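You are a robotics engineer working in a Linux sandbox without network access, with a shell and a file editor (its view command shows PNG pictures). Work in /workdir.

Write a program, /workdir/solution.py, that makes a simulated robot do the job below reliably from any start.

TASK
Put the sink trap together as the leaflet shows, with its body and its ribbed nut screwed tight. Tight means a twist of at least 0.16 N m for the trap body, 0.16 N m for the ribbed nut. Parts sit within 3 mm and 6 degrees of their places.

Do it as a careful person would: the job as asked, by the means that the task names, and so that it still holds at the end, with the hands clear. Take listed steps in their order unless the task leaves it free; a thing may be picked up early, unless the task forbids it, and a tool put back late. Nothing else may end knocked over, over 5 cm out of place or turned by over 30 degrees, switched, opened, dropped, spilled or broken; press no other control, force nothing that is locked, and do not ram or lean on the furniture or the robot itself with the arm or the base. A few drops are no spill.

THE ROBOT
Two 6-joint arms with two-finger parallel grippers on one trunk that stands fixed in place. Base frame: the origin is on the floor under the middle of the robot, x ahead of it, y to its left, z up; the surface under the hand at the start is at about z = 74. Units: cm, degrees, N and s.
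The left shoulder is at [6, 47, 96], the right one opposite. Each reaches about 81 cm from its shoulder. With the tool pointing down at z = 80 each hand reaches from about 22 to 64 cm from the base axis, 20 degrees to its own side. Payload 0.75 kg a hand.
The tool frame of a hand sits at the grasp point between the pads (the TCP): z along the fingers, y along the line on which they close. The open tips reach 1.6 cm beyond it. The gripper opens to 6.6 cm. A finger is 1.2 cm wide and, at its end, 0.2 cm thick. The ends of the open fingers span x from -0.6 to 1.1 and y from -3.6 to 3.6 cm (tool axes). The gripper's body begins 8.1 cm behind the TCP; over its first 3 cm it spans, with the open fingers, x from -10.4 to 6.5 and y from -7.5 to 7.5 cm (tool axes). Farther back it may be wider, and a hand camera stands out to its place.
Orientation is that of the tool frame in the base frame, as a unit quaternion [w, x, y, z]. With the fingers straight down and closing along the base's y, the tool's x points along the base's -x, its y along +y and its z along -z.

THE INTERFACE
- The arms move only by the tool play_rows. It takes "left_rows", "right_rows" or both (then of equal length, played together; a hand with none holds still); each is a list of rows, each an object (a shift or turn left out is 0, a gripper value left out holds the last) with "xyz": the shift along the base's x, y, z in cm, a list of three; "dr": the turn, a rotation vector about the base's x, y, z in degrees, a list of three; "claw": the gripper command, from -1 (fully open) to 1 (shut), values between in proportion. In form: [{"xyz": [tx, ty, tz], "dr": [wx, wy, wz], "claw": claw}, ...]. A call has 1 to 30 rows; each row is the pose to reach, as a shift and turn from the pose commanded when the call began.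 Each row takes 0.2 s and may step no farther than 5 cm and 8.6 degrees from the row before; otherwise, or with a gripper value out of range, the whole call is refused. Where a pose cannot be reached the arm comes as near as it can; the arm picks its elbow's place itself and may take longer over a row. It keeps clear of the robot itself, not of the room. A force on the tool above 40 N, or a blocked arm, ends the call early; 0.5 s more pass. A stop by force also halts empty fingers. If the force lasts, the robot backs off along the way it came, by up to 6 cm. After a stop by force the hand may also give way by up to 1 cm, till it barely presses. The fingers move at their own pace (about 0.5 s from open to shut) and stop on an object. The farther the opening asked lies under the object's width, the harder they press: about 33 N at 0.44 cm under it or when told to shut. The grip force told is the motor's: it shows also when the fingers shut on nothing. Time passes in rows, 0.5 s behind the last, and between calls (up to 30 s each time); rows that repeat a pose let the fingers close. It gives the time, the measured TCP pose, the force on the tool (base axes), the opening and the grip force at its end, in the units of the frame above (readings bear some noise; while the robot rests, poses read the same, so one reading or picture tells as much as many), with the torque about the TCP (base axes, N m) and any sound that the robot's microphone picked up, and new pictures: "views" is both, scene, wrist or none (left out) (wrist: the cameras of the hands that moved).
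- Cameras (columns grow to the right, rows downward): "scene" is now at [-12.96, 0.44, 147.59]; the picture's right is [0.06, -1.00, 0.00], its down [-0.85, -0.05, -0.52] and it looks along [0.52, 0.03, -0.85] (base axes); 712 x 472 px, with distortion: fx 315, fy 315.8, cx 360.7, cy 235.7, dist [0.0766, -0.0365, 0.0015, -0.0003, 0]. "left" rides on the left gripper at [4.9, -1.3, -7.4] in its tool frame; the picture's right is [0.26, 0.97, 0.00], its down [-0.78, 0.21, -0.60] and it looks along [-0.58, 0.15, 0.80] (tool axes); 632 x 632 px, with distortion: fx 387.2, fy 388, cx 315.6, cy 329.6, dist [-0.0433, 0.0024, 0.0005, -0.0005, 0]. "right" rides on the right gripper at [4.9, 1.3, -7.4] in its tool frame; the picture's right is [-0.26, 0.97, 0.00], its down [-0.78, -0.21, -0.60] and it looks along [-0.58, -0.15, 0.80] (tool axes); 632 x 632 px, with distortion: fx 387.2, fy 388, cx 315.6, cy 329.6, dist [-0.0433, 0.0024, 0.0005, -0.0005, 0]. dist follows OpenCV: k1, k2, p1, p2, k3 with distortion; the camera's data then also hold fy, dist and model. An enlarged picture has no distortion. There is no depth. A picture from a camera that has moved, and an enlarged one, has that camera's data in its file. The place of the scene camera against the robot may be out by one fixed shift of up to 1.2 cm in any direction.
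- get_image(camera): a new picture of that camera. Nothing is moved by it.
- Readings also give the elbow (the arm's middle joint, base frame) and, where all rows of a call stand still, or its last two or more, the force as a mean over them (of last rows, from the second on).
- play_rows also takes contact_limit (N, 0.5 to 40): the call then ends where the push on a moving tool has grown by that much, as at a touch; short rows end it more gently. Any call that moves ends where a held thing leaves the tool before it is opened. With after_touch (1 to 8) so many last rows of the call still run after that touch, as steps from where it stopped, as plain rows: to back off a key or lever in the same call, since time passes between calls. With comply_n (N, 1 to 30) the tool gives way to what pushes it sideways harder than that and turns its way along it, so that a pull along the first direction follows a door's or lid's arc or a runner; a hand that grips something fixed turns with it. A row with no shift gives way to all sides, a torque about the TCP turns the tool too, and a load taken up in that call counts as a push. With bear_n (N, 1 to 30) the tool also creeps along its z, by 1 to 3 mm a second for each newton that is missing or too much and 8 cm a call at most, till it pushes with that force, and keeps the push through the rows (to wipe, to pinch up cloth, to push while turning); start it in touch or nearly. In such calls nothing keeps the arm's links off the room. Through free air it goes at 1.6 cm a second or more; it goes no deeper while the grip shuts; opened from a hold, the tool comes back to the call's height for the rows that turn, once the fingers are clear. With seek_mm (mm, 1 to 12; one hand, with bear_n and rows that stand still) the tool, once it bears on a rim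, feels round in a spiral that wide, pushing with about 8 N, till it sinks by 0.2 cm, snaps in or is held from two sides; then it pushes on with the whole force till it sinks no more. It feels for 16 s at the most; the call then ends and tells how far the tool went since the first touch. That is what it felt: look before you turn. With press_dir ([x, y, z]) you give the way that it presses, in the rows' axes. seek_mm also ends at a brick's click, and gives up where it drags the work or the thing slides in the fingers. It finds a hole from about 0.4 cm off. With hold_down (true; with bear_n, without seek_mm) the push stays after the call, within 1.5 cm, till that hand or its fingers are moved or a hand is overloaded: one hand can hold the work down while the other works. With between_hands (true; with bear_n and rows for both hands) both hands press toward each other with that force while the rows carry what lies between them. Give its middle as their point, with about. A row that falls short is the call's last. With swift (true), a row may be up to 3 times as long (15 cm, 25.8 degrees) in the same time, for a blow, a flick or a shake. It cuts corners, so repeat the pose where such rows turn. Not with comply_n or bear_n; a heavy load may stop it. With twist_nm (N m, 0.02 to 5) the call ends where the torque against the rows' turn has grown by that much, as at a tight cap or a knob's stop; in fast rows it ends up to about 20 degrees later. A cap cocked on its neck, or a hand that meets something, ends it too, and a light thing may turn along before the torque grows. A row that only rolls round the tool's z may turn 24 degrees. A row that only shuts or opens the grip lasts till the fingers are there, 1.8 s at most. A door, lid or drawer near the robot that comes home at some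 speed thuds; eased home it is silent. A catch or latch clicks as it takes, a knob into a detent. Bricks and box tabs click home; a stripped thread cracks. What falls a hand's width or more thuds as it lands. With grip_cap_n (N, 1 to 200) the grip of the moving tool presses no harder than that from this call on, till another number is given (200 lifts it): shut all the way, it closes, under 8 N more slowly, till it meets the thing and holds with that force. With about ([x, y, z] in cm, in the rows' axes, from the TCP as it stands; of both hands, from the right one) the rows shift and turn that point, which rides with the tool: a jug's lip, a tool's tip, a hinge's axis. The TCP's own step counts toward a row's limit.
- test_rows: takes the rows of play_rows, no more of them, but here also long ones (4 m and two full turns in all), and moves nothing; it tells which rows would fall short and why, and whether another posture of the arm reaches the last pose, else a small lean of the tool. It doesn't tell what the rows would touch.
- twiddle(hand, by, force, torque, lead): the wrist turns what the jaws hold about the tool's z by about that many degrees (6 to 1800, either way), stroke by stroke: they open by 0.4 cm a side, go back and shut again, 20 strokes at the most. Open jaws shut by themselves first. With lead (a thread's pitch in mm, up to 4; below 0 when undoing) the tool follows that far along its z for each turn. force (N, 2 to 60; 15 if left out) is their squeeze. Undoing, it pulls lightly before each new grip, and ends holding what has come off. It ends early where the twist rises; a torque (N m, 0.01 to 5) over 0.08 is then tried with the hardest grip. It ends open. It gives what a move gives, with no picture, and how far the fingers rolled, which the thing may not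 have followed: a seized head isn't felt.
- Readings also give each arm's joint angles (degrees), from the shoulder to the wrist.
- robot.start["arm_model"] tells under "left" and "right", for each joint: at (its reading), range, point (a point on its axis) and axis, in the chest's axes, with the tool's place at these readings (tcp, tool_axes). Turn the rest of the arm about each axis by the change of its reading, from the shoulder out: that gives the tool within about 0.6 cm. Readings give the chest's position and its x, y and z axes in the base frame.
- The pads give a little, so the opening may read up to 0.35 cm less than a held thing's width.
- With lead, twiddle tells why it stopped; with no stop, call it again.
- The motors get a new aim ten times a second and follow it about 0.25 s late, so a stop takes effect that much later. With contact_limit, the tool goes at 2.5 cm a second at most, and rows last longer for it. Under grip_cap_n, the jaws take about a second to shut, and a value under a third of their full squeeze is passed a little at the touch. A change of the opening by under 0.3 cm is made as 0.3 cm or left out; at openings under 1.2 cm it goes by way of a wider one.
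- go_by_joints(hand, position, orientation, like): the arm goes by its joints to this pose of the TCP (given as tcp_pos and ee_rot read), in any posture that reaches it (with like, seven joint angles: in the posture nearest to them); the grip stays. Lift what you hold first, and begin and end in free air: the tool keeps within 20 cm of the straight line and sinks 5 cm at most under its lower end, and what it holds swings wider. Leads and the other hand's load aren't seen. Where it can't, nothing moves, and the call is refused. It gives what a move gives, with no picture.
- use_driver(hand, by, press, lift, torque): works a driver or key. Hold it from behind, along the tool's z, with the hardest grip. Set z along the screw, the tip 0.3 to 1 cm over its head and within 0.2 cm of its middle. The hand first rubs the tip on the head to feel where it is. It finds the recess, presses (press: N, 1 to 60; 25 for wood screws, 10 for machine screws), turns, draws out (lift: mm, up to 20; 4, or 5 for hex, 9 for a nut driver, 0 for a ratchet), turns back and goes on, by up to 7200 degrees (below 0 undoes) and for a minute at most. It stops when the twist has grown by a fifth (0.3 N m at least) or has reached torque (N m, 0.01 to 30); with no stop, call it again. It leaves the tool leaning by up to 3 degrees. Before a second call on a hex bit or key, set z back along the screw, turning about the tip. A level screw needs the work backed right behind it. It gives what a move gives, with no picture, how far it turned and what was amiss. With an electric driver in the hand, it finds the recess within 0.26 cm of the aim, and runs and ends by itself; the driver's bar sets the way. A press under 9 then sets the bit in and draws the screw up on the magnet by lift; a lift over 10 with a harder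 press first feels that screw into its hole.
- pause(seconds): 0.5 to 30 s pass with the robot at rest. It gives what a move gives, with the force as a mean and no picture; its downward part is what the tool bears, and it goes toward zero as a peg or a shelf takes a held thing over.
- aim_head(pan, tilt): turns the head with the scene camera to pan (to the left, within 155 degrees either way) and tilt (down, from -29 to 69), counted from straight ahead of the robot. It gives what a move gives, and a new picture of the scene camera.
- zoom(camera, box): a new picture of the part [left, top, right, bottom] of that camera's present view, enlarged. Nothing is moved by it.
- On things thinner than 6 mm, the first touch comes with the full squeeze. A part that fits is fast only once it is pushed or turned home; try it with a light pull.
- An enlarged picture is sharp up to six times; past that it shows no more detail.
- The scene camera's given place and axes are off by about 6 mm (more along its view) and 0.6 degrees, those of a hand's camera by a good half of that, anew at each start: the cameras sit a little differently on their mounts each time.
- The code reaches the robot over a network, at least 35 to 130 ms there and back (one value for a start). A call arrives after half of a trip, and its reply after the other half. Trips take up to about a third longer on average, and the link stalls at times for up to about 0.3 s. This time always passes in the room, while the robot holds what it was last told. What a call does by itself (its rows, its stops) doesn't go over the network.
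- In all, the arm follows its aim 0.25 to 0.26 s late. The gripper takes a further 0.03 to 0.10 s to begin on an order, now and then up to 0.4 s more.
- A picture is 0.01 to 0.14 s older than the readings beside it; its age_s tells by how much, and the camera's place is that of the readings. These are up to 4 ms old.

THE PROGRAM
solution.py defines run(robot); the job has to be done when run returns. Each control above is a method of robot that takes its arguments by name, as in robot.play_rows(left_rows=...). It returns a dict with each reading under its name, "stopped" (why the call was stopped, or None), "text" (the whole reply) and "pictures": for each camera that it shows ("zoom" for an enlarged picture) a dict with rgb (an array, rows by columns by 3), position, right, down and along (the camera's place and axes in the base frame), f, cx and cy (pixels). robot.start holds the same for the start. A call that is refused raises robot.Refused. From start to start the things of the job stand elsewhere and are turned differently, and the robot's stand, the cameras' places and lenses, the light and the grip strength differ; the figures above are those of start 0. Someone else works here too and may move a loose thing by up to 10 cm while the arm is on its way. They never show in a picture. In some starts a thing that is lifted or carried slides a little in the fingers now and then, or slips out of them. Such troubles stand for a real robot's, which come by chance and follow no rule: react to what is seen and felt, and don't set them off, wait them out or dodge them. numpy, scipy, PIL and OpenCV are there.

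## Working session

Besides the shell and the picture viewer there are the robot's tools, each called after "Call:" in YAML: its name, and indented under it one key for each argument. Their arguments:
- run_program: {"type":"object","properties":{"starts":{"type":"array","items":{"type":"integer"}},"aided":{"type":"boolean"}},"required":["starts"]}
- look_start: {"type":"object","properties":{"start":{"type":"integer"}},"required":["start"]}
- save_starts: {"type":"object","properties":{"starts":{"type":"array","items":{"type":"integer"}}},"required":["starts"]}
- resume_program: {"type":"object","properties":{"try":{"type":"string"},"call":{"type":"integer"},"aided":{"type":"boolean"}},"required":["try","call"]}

Start 0 reads:
time_s: 0.0
left_tcp_pos: [34.32, 8.77, 97.42]
left_ee_rot: [-0.003, 0.001, 1.0, 0.006]
left_force: [-0.6, 0.6, 0.2]
left_torque: [0.01, 0.04, 0.02]
left_gripper_width: 6.6
left_grasp_force: 0.0
left_joint angles: [53.5, 24.9, 0.0, 71.4, -0.1, 84.5, 53.4]
left_elbow: [16.69, 32.5, 120.71]
right_tcp_pos: [42.56, -32.77, 100.76]
right_ee_rot: [-0.005, -0.001, 1.0, 0.0]
right_force: [0.9, -0.4, 0.7]
right_torque: [0.0, -0.02, -0.02]
right_gripper_width: 6.6
right_grasp_force: 0.0
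right_joint angles: [21.1, 7.3, 0.0, 90.8, 0.2, 82.4, 21.0]
right_elbow: [15.08, -43.5, 125.01]
chest position: [-0.0, -0.01, 95.99]
chest axes: [[1.0, 0.0, 0.0], [0.0, 1.0, 0.0], [0.0, 0.0, 1.0]]
head pan, tilt: [3.2, 58.6]
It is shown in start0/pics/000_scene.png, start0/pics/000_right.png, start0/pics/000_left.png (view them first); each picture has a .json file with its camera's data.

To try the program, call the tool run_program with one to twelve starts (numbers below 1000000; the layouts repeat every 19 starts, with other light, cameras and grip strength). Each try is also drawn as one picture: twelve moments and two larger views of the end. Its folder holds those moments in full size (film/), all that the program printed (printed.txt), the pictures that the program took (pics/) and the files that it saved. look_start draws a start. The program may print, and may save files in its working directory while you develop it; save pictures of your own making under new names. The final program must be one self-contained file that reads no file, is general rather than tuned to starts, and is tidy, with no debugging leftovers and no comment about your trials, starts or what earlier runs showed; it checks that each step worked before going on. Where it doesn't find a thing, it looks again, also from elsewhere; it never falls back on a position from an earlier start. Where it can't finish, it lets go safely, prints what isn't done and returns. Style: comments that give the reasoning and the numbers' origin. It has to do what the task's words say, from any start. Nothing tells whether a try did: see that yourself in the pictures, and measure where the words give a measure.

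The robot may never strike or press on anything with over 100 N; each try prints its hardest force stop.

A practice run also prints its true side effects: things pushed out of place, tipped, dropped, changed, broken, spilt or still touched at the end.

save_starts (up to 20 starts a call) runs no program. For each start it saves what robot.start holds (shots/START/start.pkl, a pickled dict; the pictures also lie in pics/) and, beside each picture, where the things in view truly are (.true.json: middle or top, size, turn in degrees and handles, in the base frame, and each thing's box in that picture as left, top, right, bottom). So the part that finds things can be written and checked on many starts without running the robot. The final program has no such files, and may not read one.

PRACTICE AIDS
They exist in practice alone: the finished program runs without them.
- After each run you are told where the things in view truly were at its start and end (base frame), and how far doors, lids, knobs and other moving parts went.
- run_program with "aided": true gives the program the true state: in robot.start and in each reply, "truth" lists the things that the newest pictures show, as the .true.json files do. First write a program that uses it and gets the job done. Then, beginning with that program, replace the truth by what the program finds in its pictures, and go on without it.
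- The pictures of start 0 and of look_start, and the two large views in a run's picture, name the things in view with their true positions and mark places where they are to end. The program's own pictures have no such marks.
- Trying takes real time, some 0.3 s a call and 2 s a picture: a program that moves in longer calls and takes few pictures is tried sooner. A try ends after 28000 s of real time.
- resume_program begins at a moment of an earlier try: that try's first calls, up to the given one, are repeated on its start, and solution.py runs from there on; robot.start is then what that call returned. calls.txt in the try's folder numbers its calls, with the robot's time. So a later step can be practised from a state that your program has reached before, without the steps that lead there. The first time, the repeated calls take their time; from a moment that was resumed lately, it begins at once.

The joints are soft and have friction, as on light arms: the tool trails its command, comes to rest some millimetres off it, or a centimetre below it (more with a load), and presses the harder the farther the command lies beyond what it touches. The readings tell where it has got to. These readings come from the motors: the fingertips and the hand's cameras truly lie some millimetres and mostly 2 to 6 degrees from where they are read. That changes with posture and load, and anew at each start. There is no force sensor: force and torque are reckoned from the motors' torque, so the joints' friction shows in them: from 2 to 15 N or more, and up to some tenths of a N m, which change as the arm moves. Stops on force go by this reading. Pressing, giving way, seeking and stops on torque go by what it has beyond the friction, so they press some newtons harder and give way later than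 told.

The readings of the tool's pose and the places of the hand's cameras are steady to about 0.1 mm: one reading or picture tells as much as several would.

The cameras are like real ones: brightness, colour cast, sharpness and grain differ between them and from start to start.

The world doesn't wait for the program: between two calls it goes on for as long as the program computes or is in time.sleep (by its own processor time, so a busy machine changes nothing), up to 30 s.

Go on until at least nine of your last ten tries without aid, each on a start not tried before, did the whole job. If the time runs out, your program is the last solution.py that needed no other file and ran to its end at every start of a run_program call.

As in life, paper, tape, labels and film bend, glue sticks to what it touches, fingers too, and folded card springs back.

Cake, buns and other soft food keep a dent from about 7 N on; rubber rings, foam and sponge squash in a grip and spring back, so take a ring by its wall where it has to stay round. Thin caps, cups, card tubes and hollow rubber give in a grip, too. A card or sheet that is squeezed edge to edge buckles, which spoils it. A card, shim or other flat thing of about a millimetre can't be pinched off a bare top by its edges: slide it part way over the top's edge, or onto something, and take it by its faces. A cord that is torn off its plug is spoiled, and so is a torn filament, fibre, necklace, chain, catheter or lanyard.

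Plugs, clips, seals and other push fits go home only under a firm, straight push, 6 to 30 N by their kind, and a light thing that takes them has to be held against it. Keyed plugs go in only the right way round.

```bash
cd /workdir; ls -laR . | head -50; cat start0/pics/*.json; nproc; free -g; python3 -c "import cv2, numpy, scipy; print(cv2.__version__, numpy.__version__, scipy.__version__)"
```

```text
.:
total 16
drwxr-xr-x  4 agent agent 4096 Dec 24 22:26 .
drwxr-xr-x 22 root  root  4096 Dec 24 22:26 ..
drwxr-xr-x  2 agent agent 4096 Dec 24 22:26 pics
drwxr-xr-x  3 agent agent 4096 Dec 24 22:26 start0

./pics:
total 8
drwxr-xr-x 2 agent agent 4096 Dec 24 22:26 .
drwxr-xr-x 4 agent agent 4096 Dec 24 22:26 ..

./start0:
total 12
drwxr-xr-x 3 agent agent 4096 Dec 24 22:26 .
drwxr-xr-x 4 agent agent 4096 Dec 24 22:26 ..
drwxr-xr-x 2 agent agent 4096 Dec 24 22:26 pics

./start0/pics:
total 1412
drwxr-xr-x 2 agent agent   4096 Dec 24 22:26 .
drwxr-xr-x 3 agent agent   4096 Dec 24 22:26 ..
-rw-r--r-- 1 agent agent    274 Jan  1  1970 000_left.json
-rw-r--r-- 1 agent agent 461142 Jan  1  1970 000_left.png
-rw-r--r-- 1 agent agent    277 Jan  1  1970 000_right.json
-rw-r--r-- 1 agent agent 493176 Jan  1  1970 000_right.png
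-rw-r--r-- 1 agent agent    273 Jan  1  1970 000_scene.json
-rw-r--r-- 1 agent agent 466556 Jan  1  1970 000_scene.png
{"position": [29.45, 7.24, 104.85], "right": [-0.2536, 0.9672, 0.0132], "down": [0.7809, 0.1968, 0.5928], "along": [0.5708, 0.1606, -0.8053], "f": 387.2, "cx": 315.6, "cy": 329.6, "fy": 388.0, "dist": [-0.0433, 0.0024, 0.0005, -0.0005, 0], "model": "radial", "age_s": 0.042}{"position": [37.68, -31.51, 108.23], "right": [0.2559, 0.9667, -0.0024], "down": [0.7823, -0.2056, 0.588], "along": [0.5679, -0.1524, -0.8088], "f": 387.2, "cx": 315.6, "cy": 329.6, "fy": 388.0, "dist": [-0.0433, 0.0024, 0.0005, -0.0005, 0], "model": "radial", "age_s": 0.017}{"position": [-12.96, 0.44, 147.59], "right": [0.0561, -0.9984, 0.0], "down": [-0.8523, -0.0479, -0.5208], "along": [0.52, 0.0292, -0.8537], "f": 315.0, "cx": 360.7, "cy": 235.7, "fy": 315.8, "dist": [0.0766, -0.0365, 0.0015, -0.0003, 0], "model": "radial", "age_s": 0.014}2
               total        used        free      shared  buff/cache   available
Mem:               3           0           3           0           0           3
Swap:              0           0           0
4.12.0 2.3.5 1.16.1
```

View /workdir/start0/pics/000_scene.png

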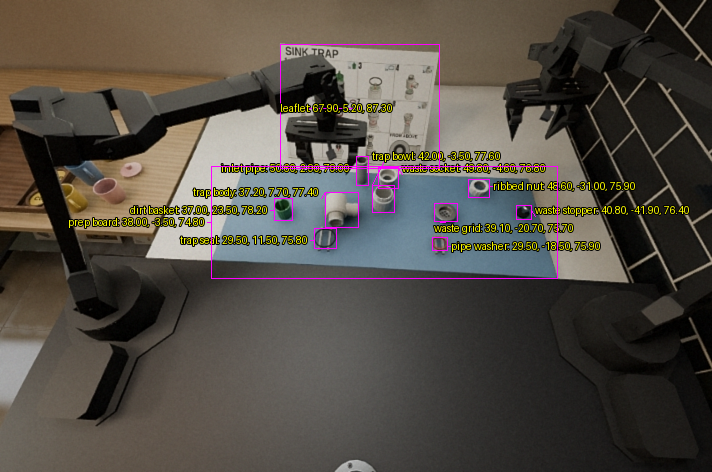

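View /workdir/start0/pics/000_right.png

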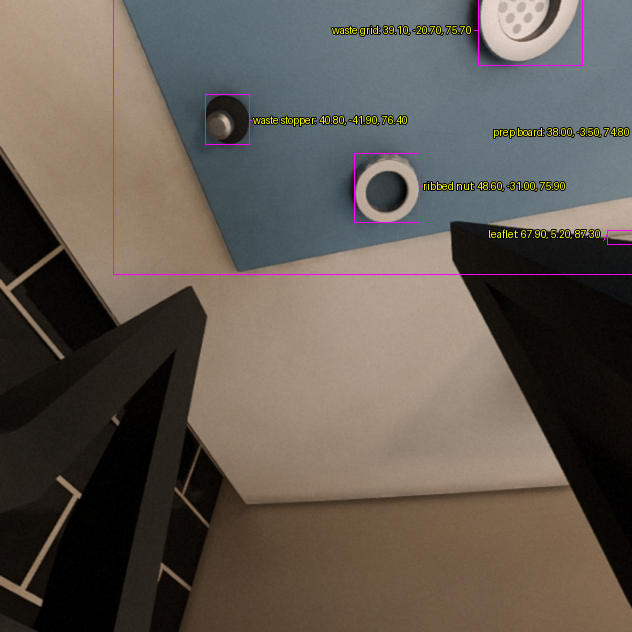

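View /workdir/start0/pics/000_left.png

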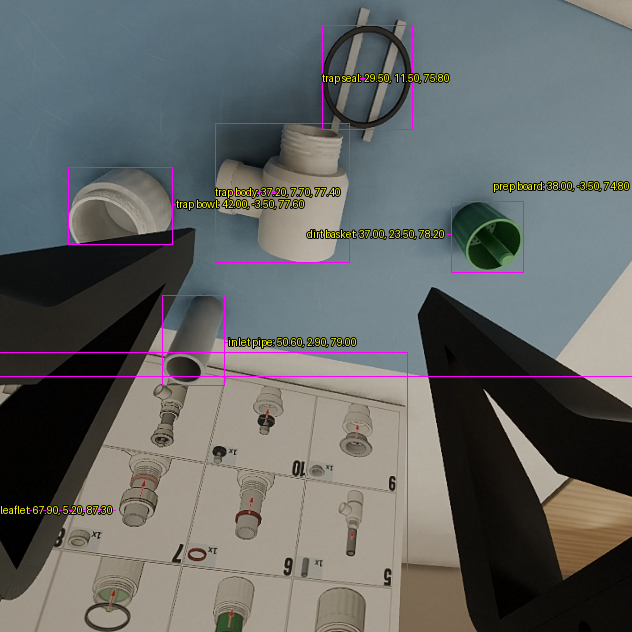

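Call:
save_starts:
  starts: [0,1,2,3,4,5,6,7,8,9,10,11,12,13,14,15,16,17,18]

```text
shots/0: start.pkl, pics/000_scene.true.json, pics/000_right.true.json, pics/000_left.true.json
shots/1: start.pkl, pics/000_scene.true.json, pics/000_right.true.json, pics/000_left.true.json
shots/2: start.pkl, pics/000_scene.true.json, pics/000_right.true.json, pics/000_left.true.json
shots/3: start.pkl, pics/000_scene.true.json, pics/000_right.true.json, pics/000_left.true.json
shots/4: start.pkl, pics/000_scene.true.json, pics/000_right.true.json, pics/000_left.true.json
shots/5: start.pkl, pics/000_scene.true.json, pics/000_right.true.json, pics/000_left.true.json
shots/6: start.pkl, pics/000_scene.true.json, pics/000_right.true.json, pics/000_left.true.json
shots/7: start.pkl, pics/000_scene.true.json, pics/000_right.true.json, pics/000_left.true.json
shots/8: start.pkl, pics/000_scene.true.json, pics/000_right.true.json, pics/000_left.true.json
shots/9: start.pkl, pics/000_scene.true.json, pics/000_right.true.json, pics/000_left.true.json
shots/10: start.pkl, pics/000_scene.true.json, pics/000_right.true.json, pics/000_left.true.json
shots/11: start.pkl, pics/000_scene.true.json, pics/000_right.true.json, pics/000_left.true.json
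shots/12: start.pkl, pics/000_scene.true.json, pics/000_right.true.json, pics/000_left.true.json
shots/13: start.pkl, pics/000_scene.true.json, pics/000_right.true.json, pics/000_left.true.json
shots/14: start.pkl, pics/000_scene.true.json, pics/000_right.true.json, pics/000_left.true.json
shots/15: start.pkl, pics/000_scene.true.json, pics/000_right.true.json, pics/000_left.true.json
shots/16: start.pkl, pics/000_scene.true.json, pics/000_right.true.json, pics/000_left.true.json
shots/17: start.pkl, pics/000_scene.true.json, pics/000_right.true.json, pics/000_left.true.json
shots/18: start.pkl, pics/000_scene.true.json, pics/000_right.true.json, pics/000_left.true.json
```

```bash
cd /workdir; cat > solution.py <<'EOF'
import numpy as np, cv2, pickle
def run(robot):
    s = robot.start
    print({k:(v if k not in ('pictures',) else list(v)) for k,v in s.items()})
    print(dir(robot))
    rows=[{"xyz":[0,4*(i+1),0]} for i in range(7)]
    r=robot.play_rows(left_rows=rows, views="scene")
    print(r['text'])
    r=robot.aim_head(pan=3,tilt=38)
    print(r['text'])
    print({k:(v if k not in ('pictures',) else {a:{c:d for c,d in b.items() if c!='rgb'} for a,b in v.items()}) for k,v in r.items()})
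    r=robot.zoom(camera="scene", box=[270,160,450,320])
    print(r['text'])
    print({k:(v if k not in ('pictures',) else {a:{c:(d if c!='rgb' else d.shape) for c,d in b.items() } for a,b in v.items()}) for k,v in r.items()})
EOF
```

```text
(no output)
```

Call:
run_program:
  starts: [0]
  aided: true

```text
start 0: the program ran to its end; ended at 3 s after 3 calls; force stops 0; side effects: none; picture: runs/002_start0/film.png
truly, at the start (base frame, cm): dirt basket middle [37.0, 23.5, 78.2], turned -110.0 degrees; trap seal middle [29.5, 11.5, 75.8], turned -90.0 degrees; inlet pipe middle [50.6, 2.9, 79.0], turned 33.0 degrees; pipe washer middle [29.5, -18.5, 75.9], turned -90.0 degrees; waste socket middle [49.8, -4.6, 76.8], turned 69.0 degrees; waste grid middle [39.1, -20.7, 75.7], turned 122.0 degrees; waste stopper middle [40.8, -41.9, 76.4], turned 60.0 degrees; trap body middle [37.2, 7.7, 77.4], turned -85.0 degrees; ribbed nut middle [48.6, -31.0, 75.9], turned 177.0 degrees; trap bowl middle [42.0, -3.5, 77.6], turned -90.0 degrees; prep board middle [38.0, -3.5, 74.8], turned -90.0 degrees; leaflet middle [67.9, 5.2, 87.3], turned -92.0 degrees
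truly, at the end (base frame, cm): dirt basket middle [37.0, 23.5, 78.2], turned -110.0 degrees; trap seal middle [29.5, 11.5, 75.8], turned -90.0 degrees; inlet pipe middle [50.6, 2.9, 79.0], turned 33.0 degrees; pipe washer middle [29.5, -18.5, 75.9], turned -90.0 degrees; waste socket middle [49.8, -4.6, 76.8], turned 69.0 degrees; waste grid middle [39.1, -20.7, 75.7], turned 122.0 degrees; waste stopper middle [40.8, -41.9, 76.4], turned 60.0 degrees; trap body middle [37.2, 7.7, 77.4], turned -85.0 degrees; ribbed nut middle [48.6, -31.0, 75.9], turned 177.0 degrees; trap bowl middle [42.0, -3.5, 77.6], turned -90.0 degrees; prep board middle [38.0, -3.5, 74.8], turned -90.0 degrees; sugar pot middle [40.5, 71.7, 76.6], turned -125.0 degrees
1.7, 76.6], 'size': [5.8, 5.8, 5.2], 'yaw': -125.0, 'tilt': 0, 'foot_top_z': [74.0, 79.2]}], 'pictures': {'scene': {'position': array([-10.68,   0.52, 150.81]), 'right': array([ 0.0519, -0.9987,  0.    ]), 'down': array([-0.6161, -0.032 , -0.787 ]), 'along': array([ 0.7859,  0.0408, -0.617 ]), 'f': 315.0, 'cx': 360.7, 'cy': 235.7, 'fy': 315.8, 'dist': array([ 0.0766, -0.0365,  0.0015, -0.0003,  0.    ]), 'model': 'radial', 'age_s': 0.037}}}
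2.99 times; it has an f, cx and cy of its own
{'stopped': None, 'text': '2.99 times; it has an f, cx and cy of its own', '2.99 times; it has an f, cx and cy of its own': '', 'truth': [{'name': 'dirt basket', 'centre': [37.0, 23.5, 78.2], 'size': [4.2, 4.2, 6.8], 'yaw': -110.0, 'tilt': 0, 'foot_top_z': [74.8, 81.6]}, {'name': 'trap seal', 'centre': [29.5, 11.5, 75.8], 'size': [5.8, 5.8, 0.4], 'yaw': -90.0, 'tilt': 0, 'foot_top_z': [75.6, 76.0]}, {'name': 'inlet pipe', 'centre': [50.6, 2.9, 79.0], 'size': [3.2, 3.2, 8.5], 'yaw': 33.0, 'tilt': 0, 'foot_top_z': [74.8, 83.3]}, {'name': 'pipe washer', 'centre': [29.5, -18.5, 75.9], 'size': [3.9, 3.9, 0.6], 'yaw': -90.0, 'tilt': 0, 'foot_top_z': [75.6, 76.2]}, {'name': 'waste socket', 'centre': [49.8, -4.6, 76.8], 'size': [5.6, 5.6, 4.0], 'yaw': 69.0, 'tilt': 0, 'foot_top_z': [74.8, 78.8]}, {'name': 'waste grid', 'centre': [39.1, -20.7, 75.7], 'size': [6.0, 6.0, 1.8], 'yaw': 122.0, 'tilt': 0, 'foot_top_z': [74.8, 76.6]}, {'name': 'waste stopper', 'centre': [40.8, -41.9, 76.4], 'size': [3.4, 3.4, 3.3], 'yaw': 60.0, 'tilt': 0, 'foot_top_z': [74.8, 78.1]}, {'name': 'trap body', 'centre': [37.2, 7.7, 77.4], 'size': [8.8, 5.9, 8.0], 'yaw': -85.0, 'tilt': 90, 'foot_top_z': [73.7, 81.1]}, {'name': 'ribbed nut', 'centre': [48.6, -31.0, 75.9], 'size': [5.0, 5.0, 2.2], 'yaw': 177.0, 'tilt': 0, 'foot_top_z': [74.8, 77.0]}, {'name': 'trap bowl', 'centre': [42.0, -3.5, 77.6], 'size': [5.8, 5.8, 5.6], 'yaw': -90.0, 'tilt': 0, 'foot_top_z': [74.8, 80.4]}, {'name': 'prep board', 'centre': [38.0, -3.5, 74.8], 'size': [86.0, 32.0, 1.6], 'yaw': -90.0, 'tilt': 0, 'foot_top_z': [74.0, 75.6]}, {'name': 'sugar pot', 'centre': [40.5, 71.7, 76.6], 'size': [5.8, 5.8, 5.2], 'yaw': -125.0, 'tilt': 0, 'foot_top_z': [74.0, 79.2]}], 'pictures': {'zoom': {'position':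 array([-10.68,   0.52, 150.81]), 'right': array([ 0.0519, -0.9987,  0.    ]), 'down': array([-0.6161, -0.032 , -0.787 ]), 'along': array([ 0.786 ,  0.0408, -0.6169]), 'f': 941.7, 'cx': 357.8, 'cy': 224.9, 'age_s': 0.027, 'rgb': (475, 712, 3)}}}
```

```bash
cd /workdir; ls -R runs/002_start0 | head -40; cat runs/002_start0/printed.txt | cut -c1-2500 | head -40; cat shots/0/pics/000_scene.true.json; ls -la shots/0 shots/0/pics
```

```text
runs/002_start0:
calls.txt
film
film.png
pics
printed.txt
solution.py

runs/002_start0/film:
00_0s.png
01_0s.png
02_2s.png
03_2s.png
04_2s.png
05_2s.png
06_3s.png
07_3s.png
08_3s.png
09_3s.png
10_3s.png
11_3s.png

runs/002_start0/pics:
000_left.json
000_left.png
000_right.json
000_right.png
000_scene.json
000_scene.png
001_scene.json
001_scene.png
002_scene.json
002_scene.png
003_zoom.json
003_zoom.png
{'stopped': None, 'text': 'time_s: 0.0\nleft_tcp_pos: [34.32, 8.77, 97.42]\nleft_ee_rot: [-0.003, 0.001, 1.0, 0.006]\nleft_force: [-0.6, 0.6, 0.2]\nleft_torque: [0.01, 0.04, 0.02]\nleft_gripper_width: 6.6\nleft_grasp_force: 0.0\nleft_joint angles: [53.5, 24.9, 0.0, 71.4, -0.1, 84.5, 53.4]\nleft_elbow: [16.69, 32.5, 120.71]\nright_tcp_pos: [42.56, -32.77, 100.76]\nright_ee_rot: [-0.005, -0.001, 1.0, 0.0]\nright_force: [0.9, -0.4, 0.7]\nright_torque: [0.0, -0.02, -0.02]\nright_gripper_width: 6.6\nright_grasp_force: 0.0\nright_joint angles: [21.1, 7.3, 0.0, 90.8, 0.2, 82.4, 21.0]\nright_elbow: [15.08, -43.5, 125.01]\nchest position: [-0.0, -0.01, 95.99]\nchest axes: [[1.0, 0.0, 0.0], [0.0, 1.0, 0.0], [0.0, 0.0, 1.0]]\nhead pan, tilt: [3.2, 58.6]', 'time_s': 0.0, 'left_tcp_pos': [34.32, 8.77, 97.42], 'left_ee_rot': [-0.003, 0.001, 1.0, 0.006], 'left_force': [-0.6, 0.6, 0.2], 'left_torque': [0.01, 0.04, 0.02], 'left_gripper_width': 6.6, 'left_grasp_force':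 0.0, 'left_joint angles': [53.5, 24.9, 0.0, 71.4, -0.1, 84.5, 53.4], 'left_elbow': [16.69, 32.5, 120.71], 'right_tcp_pos': [42.56, -32.77, 100.76], 'right_ee_rot': [-0.005, -0.001, 1.0, 0.0], 'right_force': [0.9, -0.4, 0.7], 'right_torque': [0.0, -0.02, -0.02], 'right_gripper_width': 6.6, 'right_grasp_force': 0.0, 'right_joint angles': [21.1, 7.3, 0.0, 90.8, 0.2, 82.4, 21.0], 'right_elbow': [15.08, -43.5, 125.01], 'chest position': [-0.0, -0.01, 95.99], 'chest axes': [[1.0, 0.0, 0.0], [0.0, 1.0, 0.0], [0.0, 0.0, 1.0]], 'head pan, tilt': [3.2, 58.6], 'truth': [{'name': 'dirt basket', 'centre': [37.0, 23.5, 78.2], 'size': [4.2, 4.2, 6.8], 'yaw': -110.0, 'tilt': 0, 'foot_top_z': [74.8, 81.6]}, {'name': 'trap seal', 'centre': [29.5, 11.5, 75.8], 'size': [5.8, 5.8, 0.4], 'yaw': -90.0, 'tilt': 0, 'foot_top_z': [75.6, 76.0]}, {'name': 'inlet pipe', 'centre': [50.6, 2.9, 79.0], 'size': [3.2, 3.2, 8.5], 'yaw': 33.0, 'tilt': 0, 'foot_top_z': [74.8, 83.3]}, {'name': 'pipe washer', 'centre': [29.5, -18.5, 75.9], 'size': [3.9, 3.9, 0.6], 'yaw': -90.0, 'tilt': 0, 'foot_top_z': [75.6, 76.2]}, {'name': 'waste socket', 'centre': [49.8, -4.6, 76.8], 'size': [5.6, 5.6, 4.0], 'yaw': 69.0, 'tilt': 0, 'foot_top_z': [74.8, 78.8]}, {'name': 'waste grid', 'centre': [39.1, -20.7, 75.7], 'size': [6.0, 6.0, 1.8], 'yaw': 122.0, 'tilt': 0, 'foot_top_z': [74.8, 76.6]}, {'name': 'waste stopper', 'centre': [40.8, -41.9, 76.4], 'size': [3.4, 3.4, 3.3], 'yaw': 60.0, 'tilt': 0, 'foot_top_z': [74.8, 78.1]}, {'name': 'trap body', 'centre': [37.2,
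['Refused', '__class__', '__delattr__', '__dict__', '__dir__', '__doc__', '__eq__', '__firstlineno__', '__format__', '__ge__', '__getattr__', '__getattribute__', '__getstate__', '__gt__', '__hash__', '__init__', '__init_subclass__', '__le__', '__lt__', '__module__', '__ne__', '__new__', '__reduce__', '__reduce_ex__', '__repr__', '__setattr__', '__sizeof__', '__static_attributes__', '__str__', '__subclasshook__', '__weakref__', '_answer', '_n', 'start']
time_s: 2.0
left_tcp_pos: [34.3, 36.42, 97.68]
left_ee_rot: [-0.011, 0.002, 1.0, 0.004]
left_force: [7.5, -3.2, 1.1]
left_torque: [0.13, 0.26, 0.0]
left_gripper_width: 6.6
left_grasp_force: 0.0
left_joint angles: [20.4, -7.5, 0.0, 114.7, 0.1, 74.1, 20.1]
left_elbow: [7.9, 46.31, 126.49]
right_tcp_pos: [42.55, -32.74, 100.76]
right_ee_rot: [-0.005, 0.0, 1.0, 0.002]
right_force: [0.5, -0.4, 0.3]
right_torque: [-0.03, -0.04, 0.03]
right_gripper_width: 6.6
right_grasp_force: 0.1
right_joint angles: [21.1, 7.3, 0.0, 90.8, 0.4, 82.4, 21.0]
right_elbow: [15.08, -43.5, 125.01]
left joints allow a turn about the tool's z of: [190.0, -150.0]
chest position: [-0.0, -0.01, 95.99]
chest axes: [[1.0, 0.0, 0.0], [0.0, 1.0, 0.0], [0.0, 0.0, 1.0]]
head pan, tilt: [3.2, 58.6]
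time_s: 3.3
left_tcp_pos: [34.27, 36.54, 97.65]
left_ee_rot: [-0.01, 0.001, 1.0, 0.002]
left_force: [7.7, -3.7, 0.4]
left_torque: [0.18, 0.24, -0.02]
left_gripper_width: 6.6
left_grasp_force: 0.0
left_joint angles: [20.2, -7.6, 0.0, 114.9, 0.1, 74.0, 20.0]
left_elbow: [7.79, 46.3, 126.49]
right_tcp_pos: [42.55, -32.75, 100.76]
right_ee_rot: [-0.005, 0.0, 1.0, 0.002]
right_force: [-0.3, -0.6, 0.2]
right_torque: [-0.02, -0.05, -0.01]
right_gripper_width: 6.6
right_grasp_force: 0.0
right_joint angles: [21.1, 7.3, 0.0, 90.8, 0.4, 82.4, 21.0]
right_elbow: [15.08, -43.5, 125.01]
{"time_s": 0.0, "things": [{"name": "dirt basket", "centre": [37.0, 23.5, 78.2], "size": [4.2, 4.2, 6.8], "yaw": -110.0, "tilt": 0, "foot_top_z": [74.8, 81.6], "box": [274, 198, 292, 220]}, {"name": "trap seal", "centre": [29.5, 11.5, 75.8], "size": [5.8, 5.8, 0.4], "yaw": -90.0, "tilt": 0, "foot_top_z": [75.6, 76.0], "box": [314, 228, 336, 248]}, {"name": "inlet pipe", "centre": [50.6, 2.9, 79.0], "size": [3.2, 3.2, 8.5], "yaw": 33.0, "tilt": 0, "foot_top_z": [74.8, 83.3], "box": [356, 156, 368, 185]}, {"name": "pipe washer", "centre": [29.5, -18.5, 75.9], "size": [3.9, 3.9, 0.6], "yaw": -90.0, "tilt": 0, "foot_top_z": [75.6, 76.2], "box": [432, 237, 447, 250]}, {"name": "waste socket", "centre": [49.8, -4.6, 76.8], "size": [5.6, 5.6, 4.0], "yaw": 69.0, "tilt": 0, "foot_top_z": [74.8, 78.8], "box": [378, 167, 398, 188]}, {"name": "waste grid", "centre": [39.1, -20.7, 75.7], "size": [6.0, 6.0, 1.8], "yaw": 122.0, "tilt": 0, "foot_top_z": [74.8, 76.6], "box": [434, 203, 457, 221]}, {"name": "waste stopper", "centre": [40.8, -41.9, 76.4], "size": [3.4, 3.4, 3.3], "yaw": 60.0, "tilt": 0, "foot_top_z": [74.8, 78.1], "box": [516, 205, 531, 219]}, {"name": "trap body", "centre": [37.2, 7.7, 77.4], "size": [8.8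, 5.9, 8.0], "yaw": -85.0, "tilt": 90, "foot_top_z": [73.7, 81.1], "box": [325, 192, 358, 227]}, {"name": "ribbed nut", "centre": [48.6, -31.0, 75.9], "size": [5.0, 5.0, 2.2], "yaw": 177.0, "tilt": 0, "foot_top_z": [74.8, 77.0], "box": [468, 179, 489, 197]}, {"name": "trap bowl", "centre": [42.0, -3.5, 77.6], "size": [5.8, 5.8, 5.6], "yaw": -90.0, "tilt": 0, "foot_top_z": [74.8, 80.4], "box": [372, 185, 394, 212]}, {"name": "prep board", "centre": [38.0, -3.5, 74.8], "size": [86.0, 32.0, 1.6], "yaw": -90.0, "tilt": 0, "foot_top_z": [74.0, 75.6], "box": [211, 166, 557, 278]}, {"name": "leaflet", "centre": [67.9, 5.2, 87.3], "size": [42.0, 19.3, 26.5], "yaw": -92.0, "tilt": 0, "foot_top_z": [74.0, 100.5], "box": [280, 44, 439, 168]}]}shots/0:
total 3344
drwxr-xr-x  3 agent agent    4096 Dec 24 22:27 .
drwxr-xr-x 21 agent agent    4096 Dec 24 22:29 ..
drwxr-xr-x  2 agent agent    4096 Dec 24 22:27 pics
-rw-r--r--  1 agent agent 3409760 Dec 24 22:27 start.pkl

shots/0/pics:
total 1460
drwxr-xr-x 2 agent agent   4096 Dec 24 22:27 .
drwxr-xr-x 3 agent agent   4096 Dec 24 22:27 ..
-rw-r--r-- 1 agent agent    274 Jan  1  1970 000_left.json
-rw-r--r-- 1 agent agent 470954 Jan  1  1970 000_left.png
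-rw-r--r-- 1 agent agent   1818 Jan  1  1970 000_left.true.json
-rw-r--r-- 1 agent agent    277 Jan  1  1970 000_right.json
-rw-r--r-- 1 agent agent 516834 Jan  1  1970 000_right.png
-rw-r--r-- 1 agent agent   1759 Jan  1  1970 000_right.true.json
-rw-r--r-- 1 agent agent    273 Jan  1  1970 000_scene.json
-rw-r--r-- 1 agent agent 470795 Jan  1  1970 000_scene.png
-rw-r--r-- 1 agent agent   1965 Jan  1  1970 000_scene.true.json
```

View /workdir/runs/002_start0/pics/003_zoom.png

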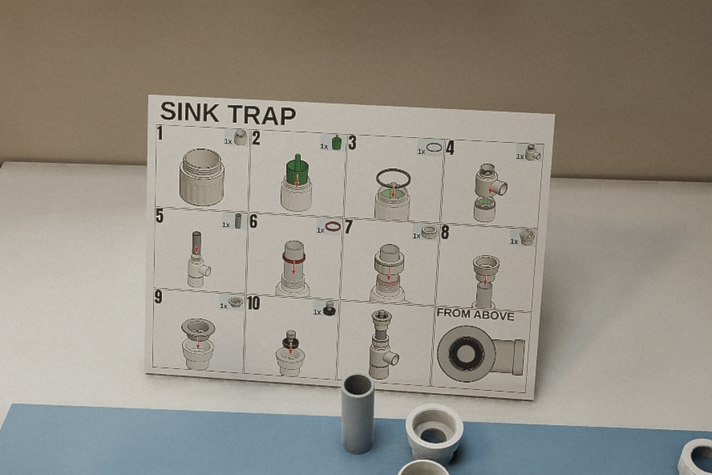

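View /workdir/runs/002_start0/film.png

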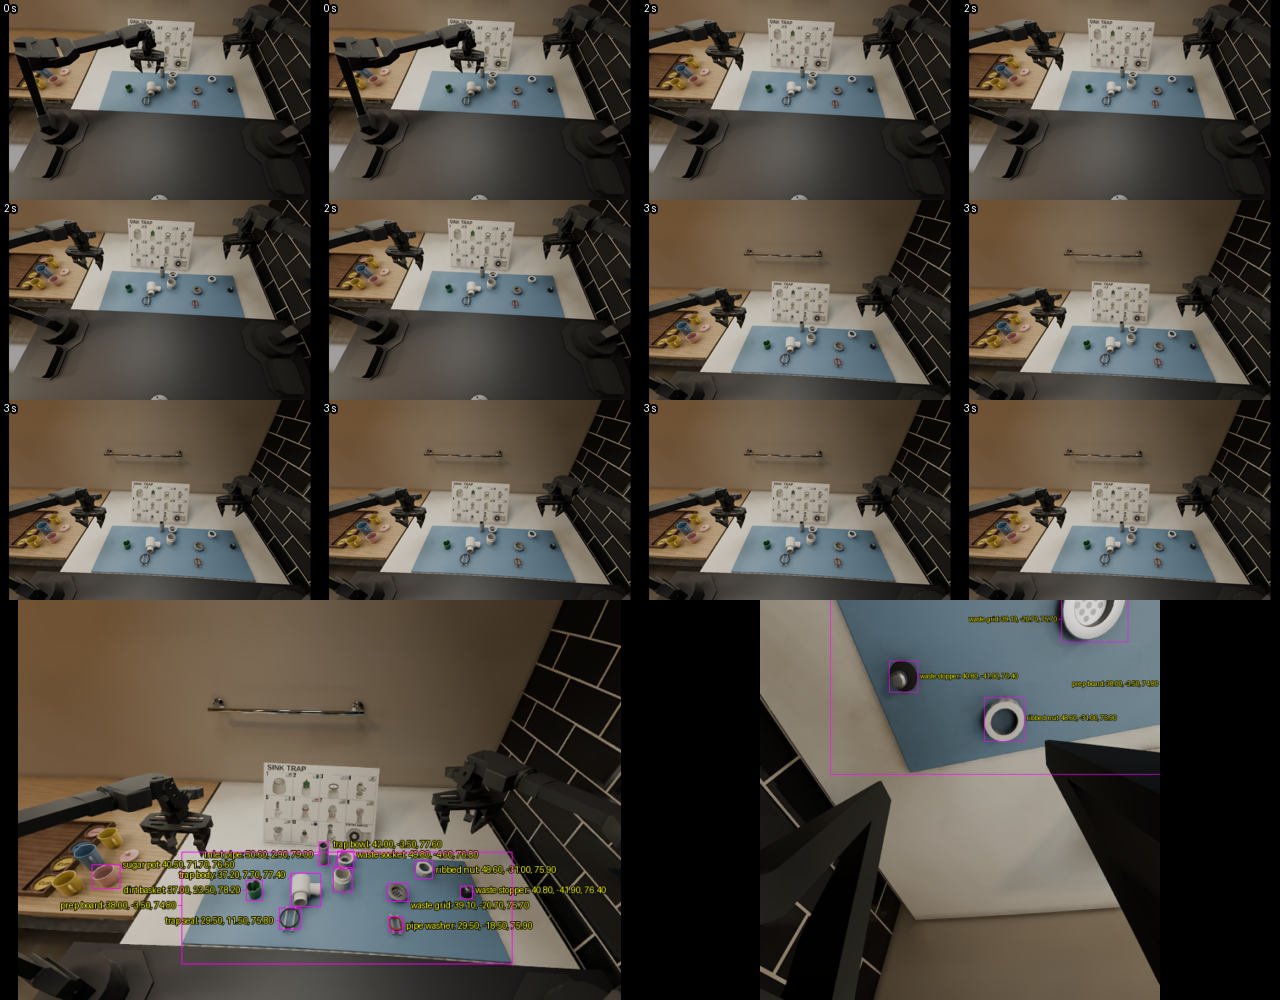

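```bash
cd /workdir; mkdir -p v; cat > mont.py <<'EOF'
import cv2, numpy as np, sys
def mont(files, out, cols, scale=1.0, labels=None, crop=None):
    ims=[]
    for i,f in enumerate(files):
        im=cv2.imread(f) if isinstance(f,str) else f.copy()
        if crop: im=im[crop[1]:crop[3],crop[0]:crop[2]].copy()
        if scale!=1: im=cv2.resize(im,None,fx=scale,fy=scale,interpolation=cv2.INTER_AREA if scale<1 else cv2.INTER_CUBIC)
        t=labels[i] if labels else (f.split('/')[-1][:-4] if isinstance(f,str) else str(i))
        cv2.putText(im,str(t),(3,14),0,0.5,(0,255,255),1)
        ims.append(im)
    H=max(i.shape[0] for i in ims); W=max(i.shape[1] for i in ims)
    rows=(len(ims)+cols-1)//cols
    M=np.zeros((rows*H,cols*W,3),np.uint8)
    for k,im in enumerate(ims):
        M[k//cols*H:k//cols*H+im.shape[0],k%cols*W:k%cols*W+im.shape[1]]=im
    cv2.imwrite(out,M)
if __name__=='__main__':
    mont(sys.argv[4:],sys.argv[1],int(sys.argv[2]),float(sys.argv[3]))
EOF
python3 -c "
from mont import *
mont([f'shots/{i}/pics/000_scene.png' for i in range(12)],'v/m1.png',3,0.8,labels=list(range(12)),crop=(0,0,712,340))
mont([f'shots/{i}/pics/000_scene.png' for i in range(12,19)],'v/m2.png',3,0.8,labels=list(range(12,19)),crop=(0,0,712,340))
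import pickle,json
for i in range(19):
    s=pickle.load(open(f'shots/{i}/start.pkl','rb'))
    T={}
    for c in ['scene','left','right']:
        for t in json.load(open(f'shots/{i}/pics/000_{c}.true.json'))['things']: T[t['name']]=t
    print(i,s['left_tcp_pos'],s['right_tcp_pos'],s['head pan, tilt'],s['chest position'])
    print('   ',' | '.join(f\"{n.split()[-1]} {t['centre']} {t['yaw']:.0f}\"+(f' t{t[\"tilt\"]}' if t['tilt'] else '') for n,t in T.items()))
print(s['arm_model'])
print(s.keys())
"
```

```text
0 [34.32, 8.77, 97.42] [42.56, -32.77, 100.76] [3.2, 58.6] [-0.0, -0.01, 95.99]
    basket [37.0, 23.5, 78.2] -110 | seal [29.5, 11.5, 75.8] -90 | pipe [50.6, 2.9, 79.0] 33 | washer [29.5, -18.5, 75.9] -90 | socket [49.8, -4.6, 76.8] 69 | grid [39.1, -20.7, 75.7] 122 | stopper [40.8, -41.9, 76.4] 60 | body [37.2, 7.7, 77.4] -85 t90 | nut [48.6, -31.0, 75.9] 177 | bowl [42.0, -3.5, 77.6] -90 | board [38.0, -3.5, 74.8] -90 | leaflet [67.9, 5.2, 87.3] -92
1 [34.52, 8.03, 103.27] [35.41, -22.25, 107.37] [-2.1, 55.0] [-0.01, 0.01, 96.0]
    basket [45.5, 9.1, 78.2] 125 | seal [29.5, 16.5, 75.8] -90 | pipe [51.0, 40.2, 79.0] 58 | washer [29.5, -13.5, 75.9] -90 | socket [52.3, -27.9, 76.8] -42 | grid [30.1, 0.6, 75.7] -37 | stopper [30.3, -20.6, 76.4] 95 | body [49.1, 17.2, 77.4] 6 t90 | nut [28.4, -29.5, 75.9] 14 | bowl [42.0, 1.5, 77.6] -90 | board [38.0, 1.5, 74.8] -90 | leaflet [68.3, 0.1, 87.3] -98
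2 [35.24, 3.63, 100.45] [30.95, -32.15, 101.55] [-15.6, 47.0] [-0.0, -0.01, 96.01]
    basket [39.8, 22.8, 78.2] 151 | seal [34.5, 6.5, 75.8] -90 | pipe [56.2, -3.0, 79.0] -78 | washer [34.5, -23.5, 75.9] -90 | socket [42.4, -47.5, 76.8] -65 | grid [55.4, -38.7, 75.7] 102 | stopper [35.2, -14.9, 76.4] -168 | body [56.4, 21.6, 77.4] -147 t90 | nut [43.8, -38.8, 75.9] 164 | bowl [47.0, -8.5, 77.6] -90 | board [43.0, -8.5, 74.8] -90 | leaflet [70.8, -16.8, 87.3] -91
3 [39.67, 13.21, 97.5] [31.57, -16.11, 104.93] [-14.9, 57.1] [-0.01, 0.0, 96.0]
    basket [52.8, 3.8, 78.2] 10 | seal [34.5, 6.5, 75.8] -90 | pipe [55.8, 28.4, 79.0] 153 | washer [34.5, -23.5, 75.9] -90 | socket [34.8, -5.7, 76.8] -177 | grid [33.0, -43.3, 75.7] 95 | stopper [49.0, -22.6, 76.4] 29 | body [38.0, 25.7, 77.4] -127 t90 | nut [55.4, -15.5, 75.9] -80 | bowl [47.0, -8.5, 77.6] -90 | board [43.0, -8.5, 74.8] -90 | leaflet [73.4, -3.2, 87.3] -92
4 [34.27, 8.76, 97.44] [26.07, -12.66, 108.39] [-4.8, 57.8] [0.0, 0.01, 95.99]
    basket [37.0, 33.3, 78.2] -107 | seal [34.5, 16.5, 75.8] -90 | pipe [43.1, 10.2, 79.0] -158 | washer [34.5, -13.5, 75.9] -90 | socket [51.7, -26.4, 76.8] 170 | grid [34.0, 1.4, 75.7] 83 | stopper [53.9, -8.9, 76.4] -10 | body [56.1, 31.9, 77.4] 51 t90 | nut [44.0, -41.9, 75.8] -58 t19 | bowl [47.0, 1.5, 77.6] -90 | board [43.0, 1.5, 74.8] -90 | leaflet [72.1, 0.4, 87.3] -87
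5 [28.26, 6.68, 105.99] [30.11, -18.74, 110.53] [5.6, 49.5] [-0.01, 0.01, 96.0]
    basket [39.8, -5.7, 78.2] 165 | seal [34.5, 11.5, 75.8] -90 | pipe [51.8, 37.6, 79.0] -52 | washer [34.5, -18.5, 75.9] -90 | socket [52.5, -14.7, 76.8] 33 | grid [52.8, -33.8, 75.7] -158 | stopper [37.7, -37.0, 76.4] -56 | body [46.8, 9.8, 77.4] 162 t90 | nut [32.3, -25.6, 75.9] 16 | bowl [47.0, -3.5, 77.6] -90 | board [43.0, -3.5, 74.8] -90
6 [36.53, 20.45, 102.47] [28.15, -6.99, 104.75] [4.3, 47.7] [0.01, 0.01, 96.0]
    basket [38.4, 33.5, 78.2] 126 | seal [34.5, 16.5, 75.8] -90 | pipe [56.0, 38.6, 79.0] -144 | washer [34.5, -13.5, 75.9] -90 | socket [50.5, -36.9, 76.8] -131 | grid [51.5, -22.0, 75.7] 137 | stopper [47.1, -5.8, 76.4] 10 | body [48.4, 21.4, 77.4] -71 t90 | nut [38.2, -2.2, 75.9] -168 | bowl [47.0, 1.5, 77.6] -90 | board [43.0, 1.5, 74.8] -90 | leaflet [72.3, 9.1, 87.3] -93
7 [28.05, 7.32, 104.78] [34.24, -23.98, 110.19] [6.6, 62.4] [0.0, -0.01, 95.99]
    basket [42.5, 31.5, 78.2] -172 | seal [29.5, 16.5, 75.8] -90 | pipe [31.1, 6.2, 79.0] -109 | washer [29.5, -13.5, 75.9] -90 | socket [41.6, -7.5, 76.8] -117 | grid [46.1, -27.4, 75.7] -132 | stopper [34.8, -24.7, 76.4] -126 | body [51.2, 38.6, 77.4] 83 t90 | nut [30.3, -39.1, 75.9] 147 | bowl [42.0, 1.5, 77.6] -90 | board [38.0, 1.5, 74.8] -90
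8 [27.82, 8.31, 106.67] [35.3, -22.44, 107.81] [-6.5, 57.2] [0.02, 0.0, 96.02]
    basket [55.6, 32.2, 78.2] -7 | seal [39.5, 6.5, 75.8] -90 | pipe [63.1, 26.5, 79.0] -12 | washer [39.5, -23.5, 75.9] -90 | socket [48.3, -40.4, 76.8] -122 | grid [38.1, -46.3, 75.7] 115 | stopper [38.3, -29.0, 76.4] 114 | body [50.8, 0.7, 77.4] -22 t90 | nut [37.6, -12.6, 75.9] -58 | bowl [52.0, -8.5, 77.6] -90 | board [48.0, -8.5, 74.8] -90
9 [34.61, 7.52, 97.44] [34.31, -23.84, 109.78] [1.8, 58.5] [-0.02, 0.01, 96.0]
    basket [48.1, 4.7, 78.2] -178 | seal [34.5, 11.5, 75.8] -90 | pipe [37.4, 29.5, 79.0] -52 | washer [34.5, -18.5, 75.9] -90 | socket [32.7, -36.1, 76.8] -147 | grid [34.9, -7.6, 75.7] -120 | stopper [57.3, -32.6, 76.4] -66 | body [54.3, 29.3, 77.4] -180 t90 | nut [31.6, -27.5, 75.9] -34 | bowl [47.0, -3.5, 77.6] -90 | board [43.0, -3.5, 74.8] -90 | leaflet [73.1, 5.5, 87.3] -92
10 [34.29, 8.86, 97.42] [40.4, -21.1, 100.34] [-5.1, 45.1] [0.02, 0.01, 95.98]
    basket [58.6, 24.2, 78.2] -91 | seal [34.5, 11.5, 75.8] -90 | pipe [53.3, 3.0, 79.0] -91 | washer [34.5, -18.5, 75.9] -90 | socket [35.5, -41.2, 76.8] 149 | grid [34.7, -29.8, 75.7] 110 | stopper [49.2, -10.9, 76.4] -34 | body [34.1, 25.7, 77.4] 136 t90 | nut [33.9, -5.3, 75.9] -17 | bowl [47.0, -3.5, 77.6] -90 | board [43.0, -3.5, 74.8] -90 | leaflet [72.0, -10.3, 87.3] -88
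11 [34.13, 9.36, 97.44] [35.37, -22.3, 105.27] [14.2, 50.0] [0.01, -0.02, 96.01]
    basket [30.4, 18.8, 78.2] 14 | seal [29.5, 11.5, 75.8] -90 | pipe [45.9, 7.8, 79.0] 69 | washer [29.5, -18.5, 75.9] -90 | socket [45.2, -11.8, 76.8] 132 | grid [34.3, -1.3, 75.7] 8 | stopper [41.4, -22.5, 76.4] -151 | body [55.7, 29.9, 77.2] 23 t93 | nut [35.0, -31.3, 75.9] -108 | bowl [42.0, -3.5, 77.6] -90 | board [38.0, -3.5, 74.8] -90 | leaflet [69.1, -2.8, 87.3] -93
12 [26.48, 11.88, 108.63] [35.61, -21.86, 106.95] [5.9, 52.5] [0.01, 0.02, 95.99]
    basket [57.5, 32.8, 78.2] 48 | seal [34.5, 16.5, 75.8] -90 | pipe [54.4, 11.7, 79.0] 135 | washer [34.5, -13.5, 75.9] -90 | socket [48.8, -8.8, 76.8] 100 | grid [43.2, -40.6, 75.7] -14 | stopper [35.7, -20.7, 76.4] 91 | body [45.4, 23.2, 77.4] 86 t90 | nut [48.0, -31.0, 75.9] 5 | bowl [47.0, 1.5, 77.6] -90 | board [43.0, 1.5, 74.8] -90
13 [34.75, 6.78, 97.43] [31.1, -16.94, 108.59] [-0.1, 40.1] [0.0, -0.01, 96.0]
    basket [44.4, 20.1, 78.2] 1 | seal [34.5, 11.5, 75.8] -90 | pipe [51.9, 5.1, 79.0] 87 | washer [34.5, -18.5, 75.9] -90 | socket [38.2, -28.2, 76.8] 23 | grid [45.7, -37.4, 75.7] 106 | stopper [55.9, -29.8, 76.4] -95 | body [48.1, 29.6, 77.4] 66 t90 | nut [38.8, -8.7, 75.9] 110 | bowl [47.0, -3.5, 77.6] -90 | board [43.0, -3.5, 74.8] -90 | leaflet [70.6, -8.6, 87.3] -92
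14 [33.47, 11.67, 103.91] [25.91, -12.92, 109.61] [10.5, 50.4] [0.02, -0.03, 96.0]
    basket [40.5, 35.4, 78.2] 158 | seal [29.5, 16.5, 75.8] -90 | pipe [42.3, 9.0, 79.0] 36 | washer [29.5, -13.5, 75.9] -90 | socket [49.8, -2.9, 76.8] 9 | grid [50.9, 8.2, 75.7] -179 | stopper [32.7, -40.0, 76.4] 39 | body [38.7, 22.7, 77.4] -139 t90 | nut [38.7, -16.5, 75.9] 70 | bowl [42.0, 1.5, 77.6] -90 | board [38.0, 1.5, 74.8] -90 | leaflet [67.2, -0.2, 87.3] -94
15 [34.03, 9.93, 103.13] [26.84, -10.96, 107.87] [9.0, 54.7] [0.0, -0.01, 96.0]
    basket [31.0, 16.2, 78.2] -174 | seal [34.5, 6.5, 75.8] -90 | pipe [57.2, 26.0, 79.0] -11 | washer [34.5, -23.5, 75.9] -90 | socket [54.7, -19.9, 76.8] -40 | grid [46.0, -31.7, 75.7] 103 | stopper [41.5, -23.2, 76.4] 154 | body [53.8, 14.1, 77.4] -36 t90 | nut [54.2, -6.2, 75.9] 15 | bowl [47.0, -8.5, 77.6] -90 | board [43.0, -8.5, 74.8] -90 | leaflet [71.3, -3.4, 87.3] -89
16 [33.11, 12.69, 105.39] [33.65, -10.98, 101.34] [4.6, 54.3] [-0.0, -0.0, 96.0]
    basket [45.6, 31.3, 78.2] 41 | seal [44.5, 16.5, 75.8] -90 | pipe [67.5, 34.6, 79.0] 130 | washer [44.5, -13.5, 75.9] -90 | socket [44.9, -31.9, 76.8] 170 | grid [62.1, -11.5, 75.7] -23 | stopper [51.6, -19.5, 76.4] 52 | body [56.5, 21.9, 77.4] 16 t90 | nut [43.7, -3.2, 75.9] 165 | board [53.0, 1.5, 74.8] -90 | bowl [57.0, 1.5, 77.6] -90
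17 [33.25, 12.22, 99.61] [32.18, -14.82, 106.06] [-1.7, 46.2] [0.0, -0.01, 96.0]
    basket [49.2, 38.2, 78.2] 81 | seal [29.5, 16.5, 75.8] -90 | pipe [37.1, 35.7, 79.0] 60 | washer [29.5, -13.5, 75.9] -90 | socket [28.7, -7.2, 76.8] 7 | grid [40.9, -18.1, 75.7] 150 | stopper [41.9, -32.5, 76.4] 41 | body [41.3, 20.6, 77.4] -33 t90 | nut [29.3, -32.8, 75.9] 65 | bowl [42.0, 1.5, 77.6] -90 | board [38.0, 1.5, 74.8] -90 | leaflet [67.8, 9.0, 87.3] -91
18 [37.72, 18.05, 100.4] [33.12, -12.51, 102.82] [10.6, 58.4] [0.0, 0.01, 96.02]
    basket [39.2, 34.9, 78.2] -110 | seal [34.5, 11.5, 75.8] -90 | pipe [38.9, 2.1, 79.0] -39 | washer [34.5, -18.5, 75.9] -90 | socket [45.3, 10.1, 76.8] -109 | grid [50.2, -40.5, 75.7] -171 | stopper [36.9, -34.7, 76.4] -90 | body [44.0, 22.2, 77.4] 13 t90 | nut [47.5, -21.4, 75.9] 7 | bowl [47.0, -3.5, 77.6] -90 | board [43.0, -3.5, 74.8] -90 | leaflet [73.3, 4.1, 87.3] -85
{'left': {'at': [42.41, 14.69, 0.0, 81.32, -0.01, 84.77, 42.27], 'range': [[-175.0, 175.0], [-104.0, 70.0], [0.0, 0.0], [2.0, 178.0], [-175.0, 175.0], [-105.0, 126.0], [-175.0, 175.0]], 'point': [[6.0, 47.0, -4.8], [6.0, 47.0, 0.0], [6.0, 47.0, 0.0], [15.87, 37.98, 27.51], [30.56, 24.57, 25.42], [37.9, 17.86, 24.37], [37.8, 17.96, 13.9]], 'axis': [[0.0, 0.0, -1.0], [0.6744, 0.7383, 0.0], [0.0, 0.0, 0.0], [0.6744, 0.7383, 0.0], [-0.7343, 0.6707, 0.1047], [0.6744, 0.7383, 0.0001], [0.0099, -0.0093, 0.9999]], 'slides': [False, False, False, False, False, False, False], 'tcp': [37.71, 18.05, 4.4], 'tool_axes': [[-1.0, 0.0017, 0.0091], [0.0018, 1.0, 0.0092], [-0.0091, 0.0093, -0.9999]]}, 'right': {'at': [51.83, 16.26, 0.0, 74.39, 0.03, 90.07, 51.76], 'range': [[-175.0, 175.0], [-104.0, 70.0], [0.0, 0.0], [2.0, 178.0], [-175.0, 175.0], [-105.0, 126.0], [-175.0, 175.0]], 'point':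 [[6.0, -47.0, -4.81], [6.0, -47.0, 0.0], [6.0, -47.0, 0.0], [14.73, -35.9, 27.13], [27.09, -20.18, 26.9], [33.27, -12.32, 26.79], [33.18, -12.42, 16.32]], 'axis': [[0.0, 0.0, 1.0], [-0.7861, 0.6181, 0.0], [0.0, 0.0, 0.0], [-0.7861, 0.6181, 0.0], [0.618, 0.7861, -0.0114], [-0.7861, 0.6181, 0.0005], [-0.0082, -0.0096, -0.9999]], 'slides': [False, False, False, False, False, False, False], 'tcp': [33.11, -12.51, 6.82], 'tool_axes': [[-1.0, -0.0004, 0.0074], [-0.0004, 1.0, -0.0096], [-0.0074, -0.0096, -0.9999]]}}
dict_keys(['stopped', 'text', 'time_s', 'left_tcp_pos', 'left_ee_rot', 'left_force', 'left_torque', 'left_gripper_width', 'left_grasp_force', 'left_joint angles', 'left_elbow', 'right_tcp_pos', 'right_ee_rot', 'right_force', 'right_torque', 'right_gripper_width', 'right_grasp_force', 'right_joint angles', 'right_elbow', 'chest position', 'chest axes', 'head pan, tilt', 'pictures', 'arm_model'])
```

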